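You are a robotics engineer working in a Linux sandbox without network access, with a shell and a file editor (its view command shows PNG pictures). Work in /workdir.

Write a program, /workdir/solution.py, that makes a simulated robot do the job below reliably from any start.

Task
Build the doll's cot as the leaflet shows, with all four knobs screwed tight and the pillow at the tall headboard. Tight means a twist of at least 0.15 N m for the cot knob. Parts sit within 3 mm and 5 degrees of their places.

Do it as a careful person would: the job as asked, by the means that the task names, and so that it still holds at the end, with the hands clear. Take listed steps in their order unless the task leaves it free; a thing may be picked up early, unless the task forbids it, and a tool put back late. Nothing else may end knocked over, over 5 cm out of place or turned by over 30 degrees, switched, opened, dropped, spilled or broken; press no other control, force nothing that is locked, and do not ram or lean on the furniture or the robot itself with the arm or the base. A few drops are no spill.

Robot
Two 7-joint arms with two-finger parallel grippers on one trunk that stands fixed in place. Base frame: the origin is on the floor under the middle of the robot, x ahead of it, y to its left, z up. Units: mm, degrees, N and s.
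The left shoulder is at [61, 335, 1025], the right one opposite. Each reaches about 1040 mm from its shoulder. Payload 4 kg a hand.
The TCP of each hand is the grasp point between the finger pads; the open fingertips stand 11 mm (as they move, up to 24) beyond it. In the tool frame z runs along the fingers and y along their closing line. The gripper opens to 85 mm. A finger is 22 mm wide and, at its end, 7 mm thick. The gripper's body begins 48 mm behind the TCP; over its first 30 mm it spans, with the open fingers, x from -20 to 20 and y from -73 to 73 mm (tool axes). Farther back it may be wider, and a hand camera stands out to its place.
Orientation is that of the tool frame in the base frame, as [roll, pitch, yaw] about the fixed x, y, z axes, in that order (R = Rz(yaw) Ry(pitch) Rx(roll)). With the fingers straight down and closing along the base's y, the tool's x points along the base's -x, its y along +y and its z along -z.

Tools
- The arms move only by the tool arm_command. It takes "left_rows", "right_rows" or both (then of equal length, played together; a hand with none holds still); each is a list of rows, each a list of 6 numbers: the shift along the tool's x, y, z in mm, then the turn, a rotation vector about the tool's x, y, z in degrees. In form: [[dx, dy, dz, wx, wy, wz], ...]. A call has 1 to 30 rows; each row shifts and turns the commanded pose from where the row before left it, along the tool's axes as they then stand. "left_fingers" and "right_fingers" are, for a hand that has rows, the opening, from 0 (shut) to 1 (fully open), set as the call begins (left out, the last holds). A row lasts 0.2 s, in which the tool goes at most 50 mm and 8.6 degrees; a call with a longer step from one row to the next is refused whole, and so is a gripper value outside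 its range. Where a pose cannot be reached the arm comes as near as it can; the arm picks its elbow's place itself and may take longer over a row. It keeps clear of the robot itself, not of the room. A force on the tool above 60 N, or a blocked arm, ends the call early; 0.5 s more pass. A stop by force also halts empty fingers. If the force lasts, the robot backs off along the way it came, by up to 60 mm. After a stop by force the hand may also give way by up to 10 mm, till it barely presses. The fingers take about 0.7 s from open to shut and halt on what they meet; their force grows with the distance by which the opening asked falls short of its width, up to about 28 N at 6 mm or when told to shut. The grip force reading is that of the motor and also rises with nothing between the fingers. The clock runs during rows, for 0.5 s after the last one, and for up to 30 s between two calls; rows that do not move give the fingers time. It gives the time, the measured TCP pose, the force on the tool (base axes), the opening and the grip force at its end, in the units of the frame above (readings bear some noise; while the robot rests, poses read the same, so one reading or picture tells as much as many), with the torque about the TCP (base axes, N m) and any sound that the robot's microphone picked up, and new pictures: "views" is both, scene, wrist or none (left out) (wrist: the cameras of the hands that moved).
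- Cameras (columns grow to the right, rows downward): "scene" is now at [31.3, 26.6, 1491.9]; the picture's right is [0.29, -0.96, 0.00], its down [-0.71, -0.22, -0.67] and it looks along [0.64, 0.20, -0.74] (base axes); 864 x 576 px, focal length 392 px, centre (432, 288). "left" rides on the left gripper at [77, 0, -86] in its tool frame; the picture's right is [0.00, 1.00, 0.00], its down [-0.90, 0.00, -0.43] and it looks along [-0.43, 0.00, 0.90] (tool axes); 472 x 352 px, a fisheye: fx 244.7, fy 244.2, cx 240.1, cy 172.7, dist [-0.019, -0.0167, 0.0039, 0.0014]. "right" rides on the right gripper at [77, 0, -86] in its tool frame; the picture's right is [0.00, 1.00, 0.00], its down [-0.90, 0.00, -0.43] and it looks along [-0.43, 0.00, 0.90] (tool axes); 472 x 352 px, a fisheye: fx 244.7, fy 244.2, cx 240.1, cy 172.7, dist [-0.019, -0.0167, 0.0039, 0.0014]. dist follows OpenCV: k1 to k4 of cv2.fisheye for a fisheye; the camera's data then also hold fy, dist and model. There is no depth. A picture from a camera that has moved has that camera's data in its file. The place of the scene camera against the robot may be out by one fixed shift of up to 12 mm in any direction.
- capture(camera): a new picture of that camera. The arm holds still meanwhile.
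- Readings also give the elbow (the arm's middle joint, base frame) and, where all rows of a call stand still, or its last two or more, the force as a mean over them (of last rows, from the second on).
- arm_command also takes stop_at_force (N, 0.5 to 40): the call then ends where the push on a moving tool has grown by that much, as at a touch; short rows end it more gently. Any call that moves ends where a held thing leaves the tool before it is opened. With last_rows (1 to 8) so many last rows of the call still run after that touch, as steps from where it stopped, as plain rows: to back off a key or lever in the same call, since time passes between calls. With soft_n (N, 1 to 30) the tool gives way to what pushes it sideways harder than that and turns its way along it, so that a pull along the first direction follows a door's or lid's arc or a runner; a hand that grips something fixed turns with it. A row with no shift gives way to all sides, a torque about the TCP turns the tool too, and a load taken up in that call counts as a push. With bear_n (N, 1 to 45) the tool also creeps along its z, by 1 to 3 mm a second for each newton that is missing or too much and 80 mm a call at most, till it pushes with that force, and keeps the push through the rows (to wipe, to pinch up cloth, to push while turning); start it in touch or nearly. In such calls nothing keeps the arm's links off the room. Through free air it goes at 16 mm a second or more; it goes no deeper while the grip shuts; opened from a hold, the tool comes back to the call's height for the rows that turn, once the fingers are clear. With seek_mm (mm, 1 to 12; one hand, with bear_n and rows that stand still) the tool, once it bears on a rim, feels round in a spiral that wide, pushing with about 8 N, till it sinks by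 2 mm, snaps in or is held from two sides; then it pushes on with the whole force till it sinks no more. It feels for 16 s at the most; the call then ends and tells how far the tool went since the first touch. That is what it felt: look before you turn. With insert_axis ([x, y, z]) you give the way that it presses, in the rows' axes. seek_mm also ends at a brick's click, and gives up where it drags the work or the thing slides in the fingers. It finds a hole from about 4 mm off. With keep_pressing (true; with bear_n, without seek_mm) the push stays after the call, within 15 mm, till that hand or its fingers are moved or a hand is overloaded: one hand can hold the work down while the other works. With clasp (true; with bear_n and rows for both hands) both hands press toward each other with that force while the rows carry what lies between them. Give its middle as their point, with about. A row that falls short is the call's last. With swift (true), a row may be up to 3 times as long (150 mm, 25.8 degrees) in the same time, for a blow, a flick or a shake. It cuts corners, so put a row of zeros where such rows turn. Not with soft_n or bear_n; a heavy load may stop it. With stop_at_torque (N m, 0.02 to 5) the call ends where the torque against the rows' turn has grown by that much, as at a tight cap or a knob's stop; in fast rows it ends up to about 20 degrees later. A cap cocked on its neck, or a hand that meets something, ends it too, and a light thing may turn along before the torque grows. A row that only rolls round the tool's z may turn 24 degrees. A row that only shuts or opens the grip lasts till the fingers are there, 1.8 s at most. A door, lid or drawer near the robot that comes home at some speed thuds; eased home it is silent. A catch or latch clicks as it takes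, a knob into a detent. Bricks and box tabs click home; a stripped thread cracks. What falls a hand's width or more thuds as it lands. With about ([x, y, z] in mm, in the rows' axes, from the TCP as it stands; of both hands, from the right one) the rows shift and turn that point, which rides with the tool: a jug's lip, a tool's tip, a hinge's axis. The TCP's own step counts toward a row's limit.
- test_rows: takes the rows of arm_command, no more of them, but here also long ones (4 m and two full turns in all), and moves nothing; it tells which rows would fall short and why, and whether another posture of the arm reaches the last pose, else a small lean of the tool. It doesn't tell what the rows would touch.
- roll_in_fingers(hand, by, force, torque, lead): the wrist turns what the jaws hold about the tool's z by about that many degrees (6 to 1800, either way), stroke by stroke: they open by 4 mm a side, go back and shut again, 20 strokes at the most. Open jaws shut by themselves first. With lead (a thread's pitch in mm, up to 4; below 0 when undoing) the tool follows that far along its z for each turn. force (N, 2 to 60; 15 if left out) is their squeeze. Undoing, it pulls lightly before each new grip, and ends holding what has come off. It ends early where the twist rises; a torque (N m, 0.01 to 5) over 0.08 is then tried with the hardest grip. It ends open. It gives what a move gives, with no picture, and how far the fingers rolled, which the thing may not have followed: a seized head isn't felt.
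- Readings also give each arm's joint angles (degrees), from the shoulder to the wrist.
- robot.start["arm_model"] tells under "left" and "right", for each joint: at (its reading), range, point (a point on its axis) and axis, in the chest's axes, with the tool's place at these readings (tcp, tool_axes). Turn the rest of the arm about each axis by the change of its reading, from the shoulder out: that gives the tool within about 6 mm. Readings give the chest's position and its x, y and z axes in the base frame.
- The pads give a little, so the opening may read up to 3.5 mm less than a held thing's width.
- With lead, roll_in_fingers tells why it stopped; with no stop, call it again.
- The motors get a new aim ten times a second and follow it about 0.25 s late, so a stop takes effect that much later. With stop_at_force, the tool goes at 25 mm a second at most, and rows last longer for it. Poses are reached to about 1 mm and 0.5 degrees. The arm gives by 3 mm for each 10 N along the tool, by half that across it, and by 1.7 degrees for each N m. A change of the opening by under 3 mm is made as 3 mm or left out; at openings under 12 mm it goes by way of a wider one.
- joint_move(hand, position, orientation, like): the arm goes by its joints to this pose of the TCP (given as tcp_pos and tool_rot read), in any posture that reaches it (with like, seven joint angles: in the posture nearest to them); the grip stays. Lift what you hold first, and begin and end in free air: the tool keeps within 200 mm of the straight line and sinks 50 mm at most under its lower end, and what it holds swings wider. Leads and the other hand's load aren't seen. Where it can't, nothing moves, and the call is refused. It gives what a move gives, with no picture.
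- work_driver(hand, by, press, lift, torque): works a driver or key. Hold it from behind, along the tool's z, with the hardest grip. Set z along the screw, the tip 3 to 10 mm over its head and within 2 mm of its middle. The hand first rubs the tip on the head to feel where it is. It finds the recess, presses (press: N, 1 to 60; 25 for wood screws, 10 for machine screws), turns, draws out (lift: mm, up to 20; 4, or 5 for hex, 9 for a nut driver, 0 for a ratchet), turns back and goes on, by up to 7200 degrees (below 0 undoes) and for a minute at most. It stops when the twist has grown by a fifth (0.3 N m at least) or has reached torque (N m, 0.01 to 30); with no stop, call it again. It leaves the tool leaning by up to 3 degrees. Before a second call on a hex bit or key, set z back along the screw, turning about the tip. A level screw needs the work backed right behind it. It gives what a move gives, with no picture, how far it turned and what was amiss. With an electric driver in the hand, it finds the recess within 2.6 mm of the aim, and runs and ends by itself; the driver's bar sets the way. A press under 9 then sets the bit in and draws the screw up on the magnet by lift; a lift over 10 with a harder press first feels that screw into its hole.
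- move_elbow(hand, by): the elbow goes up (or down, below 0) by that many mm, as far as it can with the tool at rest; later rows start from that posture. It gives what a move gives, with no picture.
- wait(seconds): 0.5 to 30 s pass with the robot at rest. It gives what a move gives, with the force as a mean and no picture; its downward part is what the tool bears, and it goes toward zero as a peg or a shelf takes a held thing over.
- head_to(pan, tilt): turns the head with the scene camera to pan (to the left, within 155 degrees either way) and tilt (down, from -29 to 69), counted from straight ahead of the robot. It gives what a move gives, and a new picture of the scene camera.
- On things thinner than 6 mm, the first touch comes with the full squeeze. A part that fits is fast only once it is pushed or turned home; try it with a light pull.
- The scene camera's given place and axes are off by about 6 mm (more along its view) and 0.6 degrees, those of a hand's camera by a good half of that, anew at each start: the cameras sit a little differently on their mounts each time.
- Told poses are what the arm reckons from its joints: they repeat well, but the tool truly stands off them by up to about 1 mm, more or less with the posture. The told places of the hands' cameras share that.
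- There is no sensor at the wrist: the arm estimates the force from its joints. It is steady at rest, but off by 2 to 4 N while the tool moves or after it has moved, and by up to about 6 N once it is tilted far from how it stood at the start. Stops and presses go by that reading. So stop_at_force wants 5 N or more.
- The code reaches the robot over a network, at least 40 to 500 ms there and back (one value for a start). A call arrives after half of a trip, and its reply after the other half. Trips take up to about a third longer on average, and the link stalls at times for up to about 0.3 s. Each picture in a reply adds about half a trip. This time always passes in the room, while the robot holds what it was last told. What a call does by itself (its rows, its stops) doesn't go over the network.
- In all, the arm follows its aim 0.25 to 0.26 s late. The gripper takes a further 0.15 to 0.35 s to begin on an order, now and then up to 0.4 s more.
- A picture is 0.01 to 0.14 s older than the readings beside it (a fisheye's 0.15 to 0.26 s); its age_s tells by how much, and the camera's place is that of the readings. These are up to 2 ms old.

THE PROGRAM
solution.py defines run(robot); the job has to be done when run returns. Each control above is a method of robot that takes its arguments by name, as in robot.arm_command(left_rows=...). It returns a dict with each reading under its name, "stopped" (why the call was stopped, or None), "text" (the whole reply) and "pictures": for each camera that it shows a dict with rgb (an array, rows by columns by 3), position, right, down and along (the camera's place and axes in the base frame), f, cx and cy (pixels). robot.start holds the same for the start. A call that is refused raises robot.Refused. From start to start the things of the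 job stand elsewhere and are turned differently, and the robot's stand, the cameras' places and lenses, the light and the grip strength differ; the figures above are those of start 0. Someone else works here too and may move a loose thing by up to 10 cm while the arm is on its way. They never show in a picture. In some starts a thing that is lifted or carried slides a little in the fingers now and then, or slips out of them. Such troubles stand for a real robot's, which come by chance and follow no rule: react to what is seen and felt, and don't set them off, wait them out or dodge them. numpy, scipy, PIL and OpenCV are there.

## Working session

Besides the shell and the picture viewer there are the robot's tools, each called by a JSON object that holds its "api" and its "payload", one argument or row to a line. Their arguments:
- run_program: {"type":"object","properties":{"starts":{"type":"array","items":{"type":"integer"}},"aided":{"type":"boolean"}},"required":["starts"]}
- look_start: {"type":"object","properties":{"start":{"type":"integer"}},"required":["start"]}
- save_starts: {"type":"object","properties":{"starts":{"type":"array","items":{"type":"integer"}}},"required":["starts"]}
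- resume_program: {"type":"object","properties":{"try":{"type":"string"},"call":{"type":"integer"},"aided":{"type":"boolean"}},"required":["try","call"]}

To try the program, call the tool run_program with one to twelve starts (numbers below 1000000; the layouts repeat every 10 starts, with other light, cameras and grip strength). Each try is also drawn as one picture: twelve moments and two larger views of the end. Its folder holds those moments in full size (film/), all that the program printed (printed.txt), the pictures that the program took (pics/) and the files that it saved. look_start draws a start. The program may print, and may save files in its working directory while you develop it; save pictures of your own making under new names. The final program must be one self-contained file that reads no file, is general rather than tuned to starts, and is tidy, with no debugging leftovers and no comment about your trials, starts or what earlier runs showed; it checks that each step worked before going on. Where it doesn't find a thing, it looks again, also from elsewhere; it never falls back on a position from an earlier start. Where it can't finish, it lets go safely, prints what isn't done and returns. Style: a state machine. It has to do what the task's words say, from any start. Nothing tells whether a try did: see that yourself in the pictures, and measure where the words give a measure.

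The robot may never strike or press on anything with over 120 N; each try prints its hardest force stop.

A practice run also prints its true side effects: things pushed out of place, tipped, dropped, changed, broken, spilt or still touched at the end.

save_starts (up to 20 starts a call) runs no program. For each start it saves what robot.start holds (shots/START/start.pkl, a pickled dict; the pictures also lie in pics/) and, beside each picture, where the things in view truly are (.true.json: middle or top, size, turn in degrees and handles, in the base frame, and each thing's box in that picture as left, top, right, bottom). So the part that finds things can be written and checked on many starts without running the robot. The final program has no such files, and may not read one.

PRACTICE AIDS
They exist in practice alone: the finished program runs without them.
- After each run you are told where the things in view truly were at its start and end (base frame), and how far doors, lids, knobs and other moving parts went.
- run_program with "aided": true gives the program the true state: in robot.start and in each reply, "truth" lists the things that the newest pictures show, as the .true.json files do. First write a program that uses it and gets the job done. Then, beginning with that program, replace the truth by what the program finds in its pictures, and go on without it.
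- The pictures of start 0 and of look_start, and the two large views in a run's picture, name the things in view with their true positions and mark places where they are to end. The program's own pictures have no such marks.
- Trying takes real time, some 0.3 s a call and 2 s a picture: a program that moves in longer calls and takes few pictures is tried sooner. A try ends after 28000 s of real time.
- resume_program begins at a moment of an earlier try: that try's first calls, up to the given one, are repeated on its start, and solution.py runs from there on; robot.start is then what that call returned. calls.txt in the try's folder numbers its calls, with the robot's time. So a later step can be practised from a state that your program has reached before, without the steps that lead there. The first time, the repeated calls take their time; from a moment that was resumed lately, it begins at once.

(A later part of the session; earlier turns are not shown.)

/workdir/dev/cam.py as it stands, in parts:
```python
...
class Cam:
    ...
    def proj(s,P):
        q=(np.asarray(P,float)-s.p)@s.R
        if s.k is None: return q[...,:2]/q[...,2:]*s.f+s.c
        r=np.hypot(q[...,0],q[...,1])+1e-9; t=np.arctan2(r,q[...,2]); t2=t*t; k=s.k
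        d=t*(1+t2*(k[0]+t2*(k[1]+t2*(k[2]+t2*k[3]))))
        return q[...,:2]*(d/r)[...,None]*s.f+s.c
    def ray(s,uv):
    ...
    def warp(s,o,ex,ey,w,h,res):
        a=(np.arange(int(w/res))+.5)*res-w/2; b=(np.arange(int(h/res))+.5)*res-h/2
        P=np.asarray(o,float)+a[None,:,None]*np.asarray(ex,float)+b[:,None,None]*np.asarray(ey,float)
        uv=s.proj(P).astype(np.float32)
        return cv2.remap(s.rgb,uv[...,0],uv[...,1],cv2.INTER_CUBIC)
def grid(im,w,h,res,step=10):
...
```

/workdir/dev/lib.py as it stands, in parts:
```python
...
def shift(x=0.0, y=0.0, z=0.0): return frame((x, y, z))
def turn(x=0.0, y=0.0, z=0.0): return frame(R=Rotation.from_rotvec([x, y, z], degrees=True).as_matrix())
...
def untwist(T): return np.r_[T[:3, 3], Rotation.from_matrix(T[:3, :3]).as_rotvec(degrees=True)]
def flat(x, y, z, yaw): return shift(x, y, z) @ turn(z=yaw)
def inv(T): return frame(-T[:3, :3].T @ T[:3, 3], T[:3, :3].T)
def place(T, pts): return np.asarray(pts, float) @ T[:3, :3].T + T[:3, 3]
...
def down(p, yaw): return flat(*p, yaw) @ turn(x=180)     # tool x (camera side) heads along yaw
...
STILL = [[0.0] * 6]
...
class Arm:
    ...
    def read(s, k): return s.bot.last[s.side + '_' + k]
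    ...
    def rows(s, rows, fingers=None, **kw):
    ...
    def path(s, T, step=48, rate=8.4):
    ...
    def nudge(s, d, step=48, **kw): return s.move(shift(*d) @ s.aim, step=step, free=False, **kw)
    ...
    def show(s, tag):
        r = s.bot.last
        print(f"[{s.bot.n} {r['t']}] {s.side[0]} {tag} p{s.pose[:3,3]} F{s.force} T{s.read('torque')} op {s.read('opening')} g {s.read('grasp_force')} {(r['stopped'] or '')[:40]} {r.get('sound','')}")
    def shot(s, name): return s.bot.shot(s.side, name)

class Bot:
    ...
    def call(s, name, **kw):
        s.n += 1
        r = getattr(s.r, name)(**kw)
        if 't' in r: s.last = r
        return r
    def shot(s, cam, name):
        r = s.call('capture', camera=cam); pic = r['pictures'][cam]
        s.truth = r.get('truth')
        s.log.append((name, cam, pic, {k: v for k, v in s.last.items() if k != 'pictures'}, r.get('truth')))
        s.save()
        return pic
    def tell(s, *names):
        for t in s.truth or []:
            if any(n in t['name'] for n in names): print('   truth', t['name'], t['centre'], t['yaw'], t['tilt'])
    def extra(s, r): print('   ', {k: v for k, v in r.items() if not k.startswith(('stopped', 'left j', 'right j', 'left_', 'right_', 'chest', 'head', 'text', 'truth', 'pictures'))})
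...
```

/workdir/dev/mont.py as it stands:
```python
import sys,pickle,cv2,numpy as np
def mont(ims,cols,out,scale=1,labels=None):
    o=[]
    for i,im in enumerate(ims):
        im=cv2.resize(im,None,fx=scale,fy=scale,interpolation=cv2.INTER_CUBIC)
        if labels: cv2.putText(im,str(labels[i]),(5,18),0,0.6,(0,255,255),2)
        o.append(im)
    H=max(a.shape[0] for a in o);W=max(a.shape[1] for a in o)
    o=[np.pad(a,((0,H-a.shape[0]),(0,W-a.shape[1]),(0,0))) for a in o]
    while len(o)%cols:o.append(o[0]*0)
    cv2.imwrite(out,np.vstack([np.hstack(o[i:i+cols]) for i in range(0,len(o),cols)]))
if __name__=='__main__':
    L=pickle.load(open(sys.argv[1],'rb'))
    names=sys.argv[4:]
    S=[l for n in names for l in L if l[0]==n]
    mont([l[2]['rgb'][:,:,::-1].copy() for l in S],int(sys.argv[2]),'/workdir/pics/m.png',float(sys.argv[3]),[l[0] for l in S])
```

View /workdir/pics/m.png

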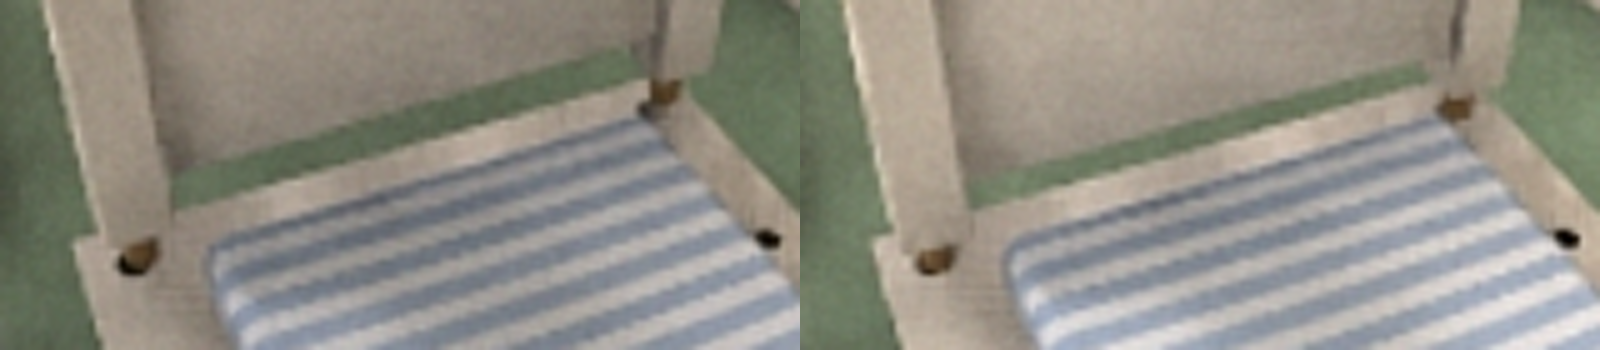

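{"api": "resume_program", "payload": {
  "try": "006_start1",
  "call": 35,
  "aided": true
}}

```text
start 1: the program ran to its end; ended at 76 s after 9 calls; force stops 0; side effects: cot foot is still touched; picture: runs/007_start1/film.png
truly, at the start (base frame, mm): cot base middle [735.0, 249.0, 764.0], turned -91.0 degrees; cot headboard middle [775.0, 521.0, 748.0], turned -176.0 degrees; cot footboard middle [764.0, -11.0, 748.0], turned 153.0 degrees; cot spindle middle [580.0, 565.0, 798.0], turned -90.0 degrees; cot spindle middle [580.0, 525.0, 798.0], turned -90.0 degrees; cot spindle middle [580.0, 485.0, 798.0], turned -90.0 degrees; cot spindle middle [580.0, 445.0, 798.0], turned -90.0 degrees; cot spindle middle [620.0, 565.0, 798.0], turned -90.0 degrees; cot spindle middle [620.0, 525.0, 798.0], turned -90.0 degrees; cot spindle middle [620.0, 485.0, 798.0], turned -90.0 degrees; cot spindle middle [620.0, 445.0, 798.0], turned -90.0 degrees; cot rail middle [575.0, 248.0, 747.0], turned -91.0 degrees; cot rail middle [616.0, 248.0, 747.0], turned -93.0 degrees; cot pillow middle [601.0, -153.0, 751.0], turned 114.0 degrees; cot knob middle [598.0, -7.0, 754.0], turned -113.0 degrees; cot knob middle [535.0, 69.0, 754.0], turned -106.0 degrees
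truly, at the end (base frame, mm): cot base middle [729.0, 252.0, 764.0], turned -94.0 degrees; cot headboard middle [775.0, 521.0, 748.0], turned -176.0 degrees; cot footboard middle [737.0, 375.0, 820.0], turned -94.0 degrees; cot spindle middle [580.0, 565.0, 798.0], turned -90.0 degrees; cot spindle middle [580.0, 525.0, 798.0], turned -90.0 degrees; cot spindle middle [580.0, 485.0, 798.0], turned -90.0 degrees; cot spindle middle [580.0, 445.0, 798.0], turned -90.0 degrees; cot spindle middle [620.0, 565.0, 798.0], turned -90.0 degrees; cot spindle middle [620.0, 525.0, 798.0], turned -90.0 degrees; cot spindle middle [620.0, 485.0, 798.0], turned -90.0 degrees; cot spindle middle [620.0, 445.0, 798.0], turned -90.0 degrees; cot rail middle [575.0, 248.0, 747.0], turned -91.0 degrees; cot rail middle [616.0, 248.0, 747.0], turned -93.0 degrees; cot pillow middle [601.0, -153.0, 751.0], turned 114.0 degrees; cot knob middle [598.0, -7.0, 754.0], turned -113.0 degrees; cot knob middle [535.0, 69.0, 754.0], turned -106.0 degrees
[1 52.1] l down err [  2.16  -0.54 -14.15   0.     0.     0.  ] p[751.4 370.4 854.8] F[0.4 0.5 1.5] T[0.05, -0.07, -0.13] op 7.9 g 22.5 stopped in row 6 (left hand): the force  
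    {'t': 52.1}
   truth cot base [736.0, 249.0, 764.0] -91.0 0
   truth cot footboard [738.0, 371.0, 829.0] -91.0 0
[3 54.8] l down err [ 1.88  0.21 -5.95  0.1   0.2   0.  ] p[752.1 370.2 845. ] F[-1.9  0.3  8.7] T[0.28, 0.2, 0.12] op 7.9 g 23.1  
    {'t': 54.8}
   truth cot base [736.0, 249.0, 764.0] -91.0 0
   truth cot footboard [738.0, 371.0, 820.0] -91.0 0
[5 57.5] l down err [  5.27  -0.07 -15.98   0.1    1.     0.  ] p[753.5 370.5 839.5] F[-5.3  0.4 20.2] T[0.01, 0.25, 0.03] op 7.9 g 22.9  
    {'t': 57.5}
   truth cot base [736.0, 249.0, 764.0] -91.0 0
   truth cot footboard [738.0, 371.0, 820.0] -91.0 0
[7 58.8] l relax err [  4.31  -0.09 -11.08   0.2    0.9    0.  ] p[753.5 370.5 839.5] F[-3.4  0.6 14.3] T[0.01, 0.11, 0.01] op 7.9 g 23.3  
    {'t': 75.7, 'the left tool went since the first touch': [-1.1, 4.4, -3.4]}
[8 75.7] l seek p[752.7 374.7 836.2] F[ 0.8 -6.4 11.7] T[-0.38, 0.05, 0.0] op 7.9 g 22.8  
   truth cot base [729.0, 252.0, 764.0] -94.0 0
   truth cot footboard [737.0, 375.0, 820.0] -94.0 2
```

```bash
cd /workdir
cat dev/lib.py > solution.py; cat >> solution.py <<'EOF'

def run(robot):
    b = Bot(robot); L, R = b.left, b.right
    L.nudge([0, 0, -14], step=2, stop_at_force=20, tag='down'); L.nudge([0, 0, 2], tag='relax')
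    def jm(A, T, like=None):
        kw = dict(like=like) if like else {}
        r = b.call('joint_move', hand=A.side, position=T[:3, 3].tolist(), orientation=Rotation.from_matrix(T[:3, :3]).as_euler('xyz', degrees=True).tolist(), **kw)
        A.aim = A.pose; A.show('jm'); print(untwist(inv(T) @ A.pose), A.read('joint angles'), A.read('elbow')); b.extra(r)
    jm(R, down([500, -100, 1000], 0), [28, 25, 0, 80, 0, 75, -28])
    def drag(M, n):
        A = L.aim.copy(); P = [M(k) @ A for k in np.linspace(0, 1, n + 1)]
        L.rows([untwist(inv(a) @ c) for a, c in zip(P, P[1:])] + STILL * 2); L.show('drag'); b.shot('scene', 's'); b.tell('foot', 'base')
        print(place(M(1), [c]))
    c = np.array([736, 249, 0.])
    drag(lambda k: shift(x=40 * k), 8); c += [40, 0, 0]
    drag(lambda k: shift(*c) @ turn(z=-20 * k) @ shift(*-c), 10)
    drag(lambda k: shift(*c) @ turn(z=40 * k) @ shift(*-c), 15)
    drag(lambda k: shift(*c) @ turn(z=-20 * k) @ shift(*-c), 10)
    drag(lambda k: shift(x=-130 * k), 15)
    jm(R, down([700, -100, 900], 0), [20, 45, 0, 60, 0, 75, -20])
    jm(R, down([500, -200, 900], 90), [20, 45, 0, 60, 0, 75, 70])
    r = b.call('move_elbow', hand='right', by=100); b.extra(r); print(R.read('joint angles'), R.read('elbow'))
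EOF
```

```text
(no output)
```

{"api": "resume_program", "payload": {
  "try": "006_start1",
  "call": 35,
  "aided": true
}}

```text
start 1: the program ran to its end; ended at 90 s after 16 calls; force stops 0; side effects: cot foot is still touched; picture: runs/008_start1/film.png
truly, at the start (base frame, mm): cot base middle [735.0, 249.0, 764.0], turned -91.0 degrees; cot headboard middle [775.0, 521.0, 748.0], turned -176.0 degrees; cot footboard middle [764.0, -11.0, 748.0], turned 153.0 degrees; cot spindle middle [580.0, 565.0, 798.0], turned -90.0 degrees; cot spindle middle [580.0, 525.0, 798.0], turned -90.0 degrees; cot spindle middle [580.0, 485.0, 798.0], turned -90.0 degrees; cot spindle middle [580.0, 445.0, 798.0], turned -90.0 degrees; cot spindle middle [620.0, 565.0, 798.0], turned -90.0 degrees; cot spindle middle [620.0, 525.0, 798.0], turned -90.0 degrees; cot spindle middle [620.0, 485.0, 798.0], turned -90.0 degrees; cot spindle middle [620.0, 445.0, 798.0], turned -90.0 degrees; cot rail middle [575.0, 248.0, 747.0], turned -91.0 degrees; cot rail middle [616.0, 248.0, 747.0], turned -93.0 degrees; cot pillow middle [601.0, -153.0, 751.0], turned 114.0 degrees; cot knob middle [598.0, -7.0, 754.0], turned -113.0 degrees; cot knob middle [535.0, 69.0, 754.0], turned -106.0 degrees
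truly, at the end (base frame, mm): cot base middle [654.0, 246.0, 764.0], turned -89.0 degrees; cot headboard middle [775.0, 521.0, 748.0], turned -176.0 degrees; cot footboard middle [650.0, 369.0, 822.0], turned -89.0 degrees; cot spindle middle [580.0, 565.0, 798.0], turned -90.0 degrees; cot spindle middle [580.0, 525.0, 798.0], turned -90.0 degrees; cot spindle middle [580.0, 485.0, 798.0], turned -90.0 degrees; cot spindle middle [580.0, 445.0, 798.0], turned -90.0 degrees; cot spindle middle [620.0, 565.0, 798.0], turned -90.0 degrees; cot spindle middle [620.0, 525.0, 798.0], turned -90.0 degrees; cot spindle middle [620.0, 485.0, 798.0], turned -90.0 degrees; cot spindle middle [620.0, 445.0, 798.0], turned -90.0 degrees; cot rail middle [572.0, 248.0, 747.0], turned -89.0 degrees; cot rail middle [588.0, 248.0, 747.0], turned -89.0 degrees; cot pillow middle [601.0, -153.0, 751.0], turned 114.0 degrees; cot knob middle [598.0, -7.0, 754.0], turned -113.0 degrees; cot knob middle [535.0, 69.0, 754.0], turned -106.0 degrees
[1 52.3] l down err [-0.06 -0.48 -2.87  0.1  -0.    0.  ] p[751.4 370.3 845.3] F[-0.5 -0.1  5.4] T[0.21, 0.38, 0.06] op 7.9 g 22.5  
[2 53.3] l relax err [-0.54 -0.49 -0.92  0.1   0.1   0.  ] p[751.3 370.3 845.3] F[ 0.5 -0.3  2.1] T[0.2, 0.12, 0.05] op 7.9 g 22.8  
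[3 61.3] r jm p[ 499.9 -100.1  999.9] F[-0.5  0.5 -0.6] T[0.08, -0.01, -0.07] op 85.2 g 0.1  
[-0.1  0.1  0.1 -0.   0.1  0.1] [27.4, 27.5, -0.1, 78.8, 0.1, 73.6, -27.6] [234.9, -244.9, 1397.9]
    {'t': 61.3}
[4 64.0] l drag p[789.9 369.7 845.7] F[-4.9  0.2  5.3] T[-0.07, 0.38, -0.55] op 8.4 g 22.8  
   truth cot base [768.0, 248.0, 764.0] -93.0 0
   truth cot footboard [775.0, 370.0, 821.0] -92.0 1
[[776. 249.   0.]]
[6 67.6] l drag p[832.  357.7 845. ] F[4.1 1.  1.4] T[0.17, 0.24, 0.32] op 8.4 g 22.6  
   truth cot base [776.0, 248.0, 764.0] -109.0 0
   truth cot footboard [817.0, 363.0, 821.0] -110.0 1
[[776. 249.   0.]]
[8 72.1] l drag p[748.9 367.3 844.6] F[0.4 0.6 1.7] T[0.02, 0.48, -0.31] op 8.4 g 23.1  
   truth cot base [773.0, 247.0, 764.0] -72.0 0
   truth cot footboard [735.0, 363.0, 820.0] -72.0 0
[[776. 249.   0.]]
[10 75.7] l drag p[791.5 369.  845.5] F[2.5 1.9 1.9] T[-0.22, 0.45, 0.28] op 8.4 g 22.3  
   truth cot base [777.0, 247.0, 764.0] -89.0 0
   truth cot footboard [777.0, 369.0, 822.0] -89.0 1
[[776. 249.   0.]]
[12 80.2] l drag p[663.  368.7 847. ] F[ 5.1 -0.1  4.1] T[0.11, 0.23, 0.17] op 8.4 g 23.0  
   truth cot base [655.0, 246.0, 765.0] -89.0 1
   truth cot footboard [650.0, 368.0, 822.0] -89.0 2
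[[646. 249.   0.]]
[14 83.7] r jm p[700.1 -99.8 900.3] F[-1.1  0.  -0.8] T[0.0, -0.03, -0.08] op 85.2 g 0.1  
[ 0.1 -0.2 -0.3 -0.2  0.2  0. ] [24.3, 60.4, 17.3, 34.3, -14.8, 86.3, -14.6] [397.1, -184.0, 1230.8]
    {'t': 83.7}
[15 88.4] r jm p[ 499.9 -200.7  900.3] F[ 0.1 -0.1  0. ] T[0.09, 0.02, 0.08] op 85.2 g 0.1  
[-0.7 -0.1 -0.3  0.   0.2 -0. ] [0.4, 31.2, -23.7, 96.2, 14.4, 55.5, 60.8] [275.9, -335.0, 1385.8]
    {'t': 88.4}
    {'t': 89.8, 'right hand out of reach, approached as far as the arm can': 'row 1'}
[6.0, 30.0, -15.1, 96.4, 8.9, 54.8, 65.7] [269.1, -314.0, 1390.2]
```

```bash
cd /workdir
cat > dev/t5.py <<'EOF'
import sys,json; sys.path.insert(0,'dev')
from cam import *
np.set_printoptions(precision=2,suppress=True,linewidth=170)
S={}
for s in range(20):
    d=pickle.load(open(f'shots/{s}/start.pkl','rb'))
    for c in('scene','left','right'):
        C=Cam(d['pictures'][c]); th=json.load(open(f'shots/{s}/pics/000_{c}.true.json'))['things']
        def col(P,r=8):
            im=C.warp(P,[1,0,0],[0,1,0],r,r,1).reshape(-1,3).astype(float); return np.median(im,0)
        im=C.warp([700,300,740],[1,0,0],[0,1,0],400,900,5).reshape(-1,3).astype(float)+1
        m=(im[:,1]>im[:,0]*1.03)&(im[:,1]>im[:,2]*1.03)&(im[:,1]>50); g=np.median(im[m],0)
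        def add(n,v):
            if v.max()>55:
                l=np.log((v+1)/g); S.setdefault(n,[]).append([l[0]-l[1],l[2]-l[1],l[1]])
        S.setdefault('table_abs',[]).append([np.log(g[0]/g[1]),np.log(g[2]/g[1]),g[1]])
        l=np.log(im[m]/g); S.setdefault('table_sd',[]).append([(l[:,0]-l[:,1]).std(),(l[:,2]-l[:,1]).std(),l[:,1].std()])
        for t in th:
            n=t['name'][4:]; P=np.array(t['centre'])
            if n=='base': add('mattress',col(P+[0,0,24],40))
            if n in('footboard','pillow','knob'): add(n,col(P+[0,0,4],12))
        if c=='left': add('rack',col([600,465,756],10)); add('spindle',col([600,505,841],2)*0)
for n,v in S.items(): print(n,len(v),*np.percentile(v,[5,25,50,75,95],axis=0).T)
L={l[0]:l for l in pickle.load(open('runs/003_start1/log.pkl','rb'))}; corr=np.load('dev/corr1.npy')
from mont import mont
a=np.radians(-90.85); ex=np.array([np.cos(a),np.sin(a),0]); ey=np.array([-np.sin(a),np.cos(a),0])
ims=[grid(Cam(L['c8'][2],corr).warp([735,248.6,788.5],ex,-ey,290,180,.33),290,180,.33),grid(Cam(L['c8'][2],corr).warp([735,248.6,772.5],ex,-ey,290,180,.33),290,180,.33),
 grid(Cam(L['s3'][2],corr).warp([600,505,756.5],[0,-1,0],[-1,0,0],200,110,.25),200,110,.25)]
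L0={l[0]:l for l in pickle.load(open('runs/002_start0/log.pkl','rb'))}
ims.append(cv2.resize(L0['knob_b'][2]['rgb'][120:260,110:390,::-1],None,fx=3.1,fy=3.1,interpolation=cv2.INTER_CUBIC))
mont(ims,2,'pics/m.png')
EOF
python3 dev/t5.py
```

```text
table_abs 60 [-0.17 -0.14 -0.12 -0.09 -0.07] [-0.27 -0.24 -0.21 -0.2  -0.18] [129.9  143.75 159.   171.25 192.45]
table_sd 60 [0.01 0.02 0.02 0.02 0.03] [0.02 0.02 0.02 0.02 0.03] [0.12 0.14 0.17 0.19 0.22]
mattress 40 [0.07 0.09 0.1  0.12 0.17] [0.08 0.2  0.23 0.25 0.27] [-1.13  0.34  0.41  0.45  0.48]
footboard 56 [0.09 0.12 0.14 0.15 0.18] [0.12 0.13 0.16 0.18 0.21] [-0.1   0.31  0.39  0.45  0.48]
knob 116 [0.11 0.47 0.53 0.59 0.63] [0.06 0.23 0.28 0.31 0.35] [-0.37 -0.2  -0.09 -0.04  0.03]
pillow 57 [0.11 0.15 0.17 0.21 0.26] [-0.3  -0.26 -0.22 -0.18 -0.09] [0.23 0.34 0.38 0.41 0.47]
rack 20 [0.35 0.42 0.45 0.47 0.48] [-0.3  -0.18 -0.13 -0.11 -0.09] [-0.58 -0.54 -0.45 -0.36 -0.2 ]
```

View /workdir/pics/m.png

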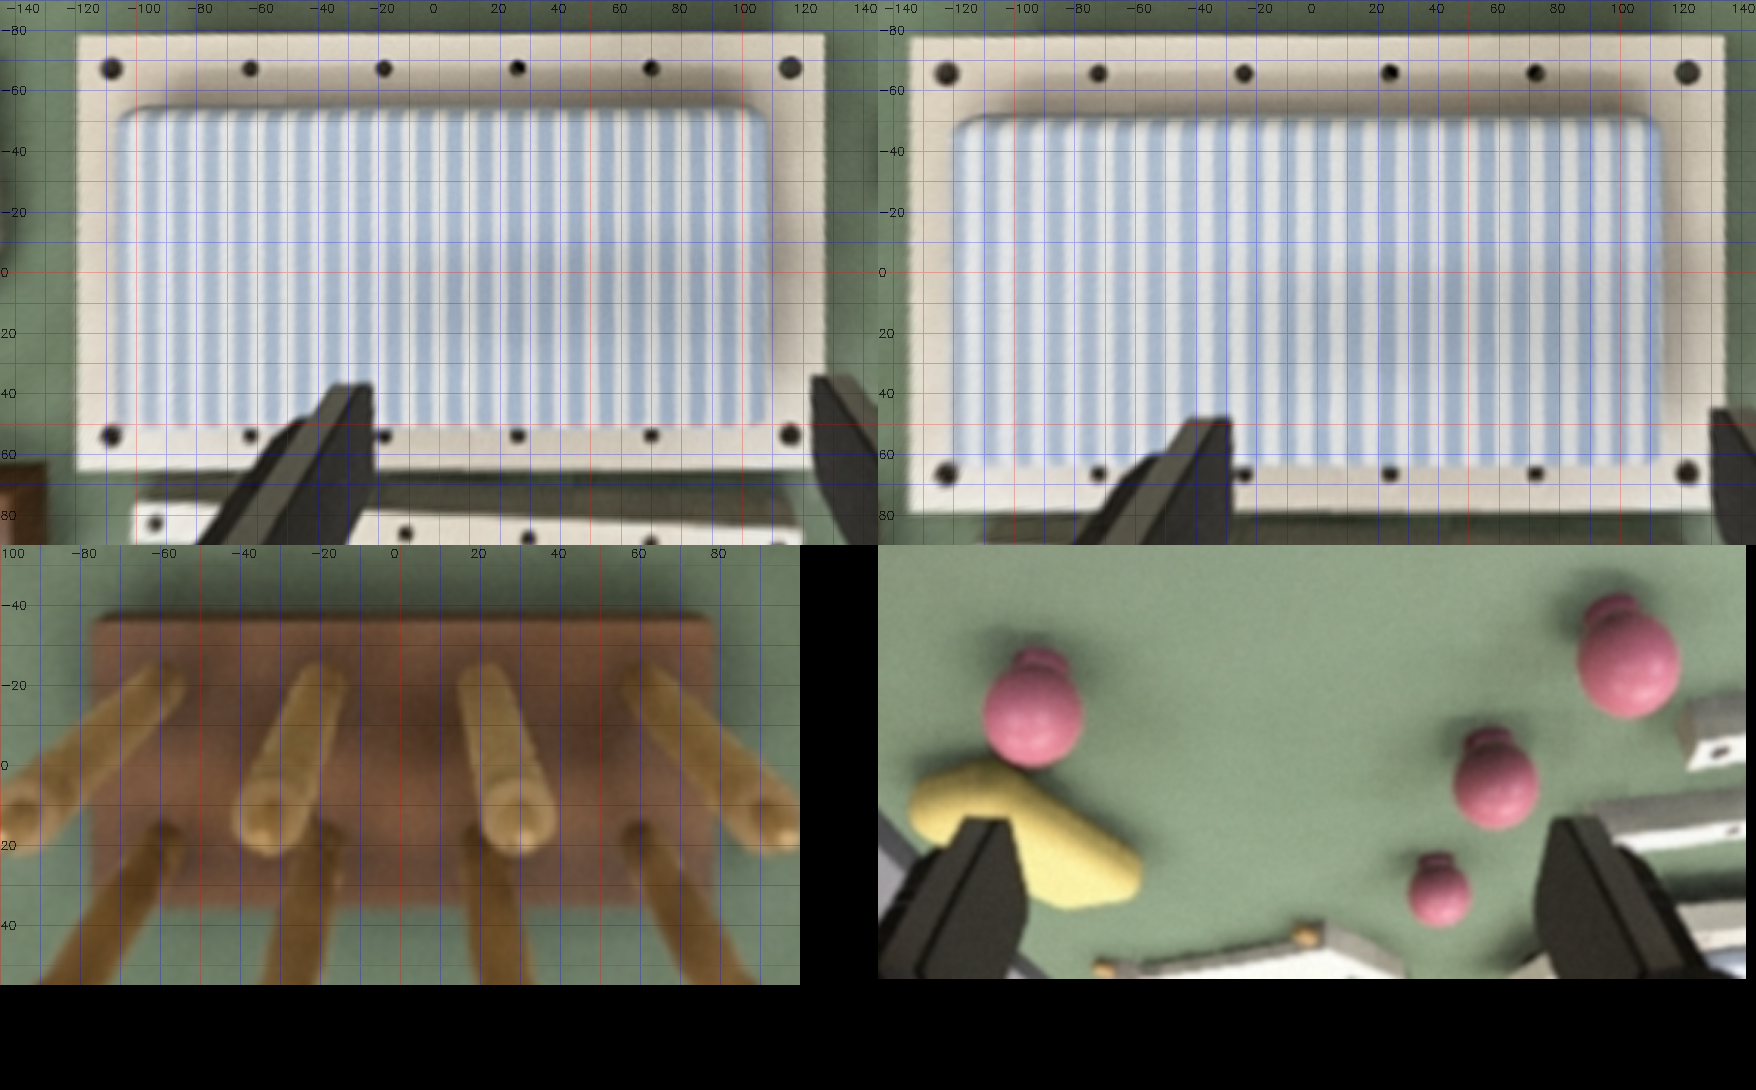

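```bash
cd /workdir
cat > dev/t6.py <<'EOF'
import sys,json; sys.path.insert(0,'dev')
from cam import *
from mont import mont
L={l[0]:l for l in pickle.load(open('runs/002_start0/log.pkl','rb'))}
C=Cam(L['leaf_c'][2]); im=C.rgb.astype(float)
a=np.log((im[...,0]+1)/(im[...,1]+1))
# knobs of the FROM ABOVE panel
guess=np.array([[1393,439],[1574,438],[1566,531],[1391,535]]); guess=(guess-[910,0])/2.6+[60,60]; guess=np.array([471,351])-guess
P=[]
for g in guess:
    yy,xx=np.mgrid[:352,:472]; w=np.clip(a-.2,0,.15)*(np.hypot(xx-g[0],yy-g[1])<7); P.append([(w*xx).sum()/w.sum(),(w*yy).sum()/w.sum()])
r=C.ray(np.array(P))@C.R; n=r[:,:2]/r[:,2:]
H=cv2.getPerspectiveTransform(np.float32([[-122,-66],[122,-66],[122,66],[-122,66]]),np.float32(n))
res=.33; X,Y=np.meshgrid((np.arange(int(300/res))+.5)*res-150,(np.arange(int(180/res))+.5)*res-90)
q=np.stack([X,Y,X*0+1],-1)@H.T; q=q/q[...,2:]; uv=C.proj(C.p+q@C.R.T).astype(np.float32)
ims=[grid(cv2.remap(C.rgb,uv[...,0],uv[...,1],cv2.INTER_CUBIC),300,180,res)]
L={l[0]:l for l in pickle.load(open('runs/006_start1/log.pkl','rb'))}
exec(open('dev/lib.py').read())
F=flat(764, -11, 748, 153 + 90) @ shift(y=-49)
for n in('r_at',):
  for w in (8,4):
    ims.append(grid(Cam(L[n][2]).warp(place(F,[0,50,w]),F[:3,0],-F[:3,1],170,130,.22),170,130,.22))
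mont(ims,2,'pics/m.png')
EOF
python3 dev/t6.py
```

```text
(no output)
```

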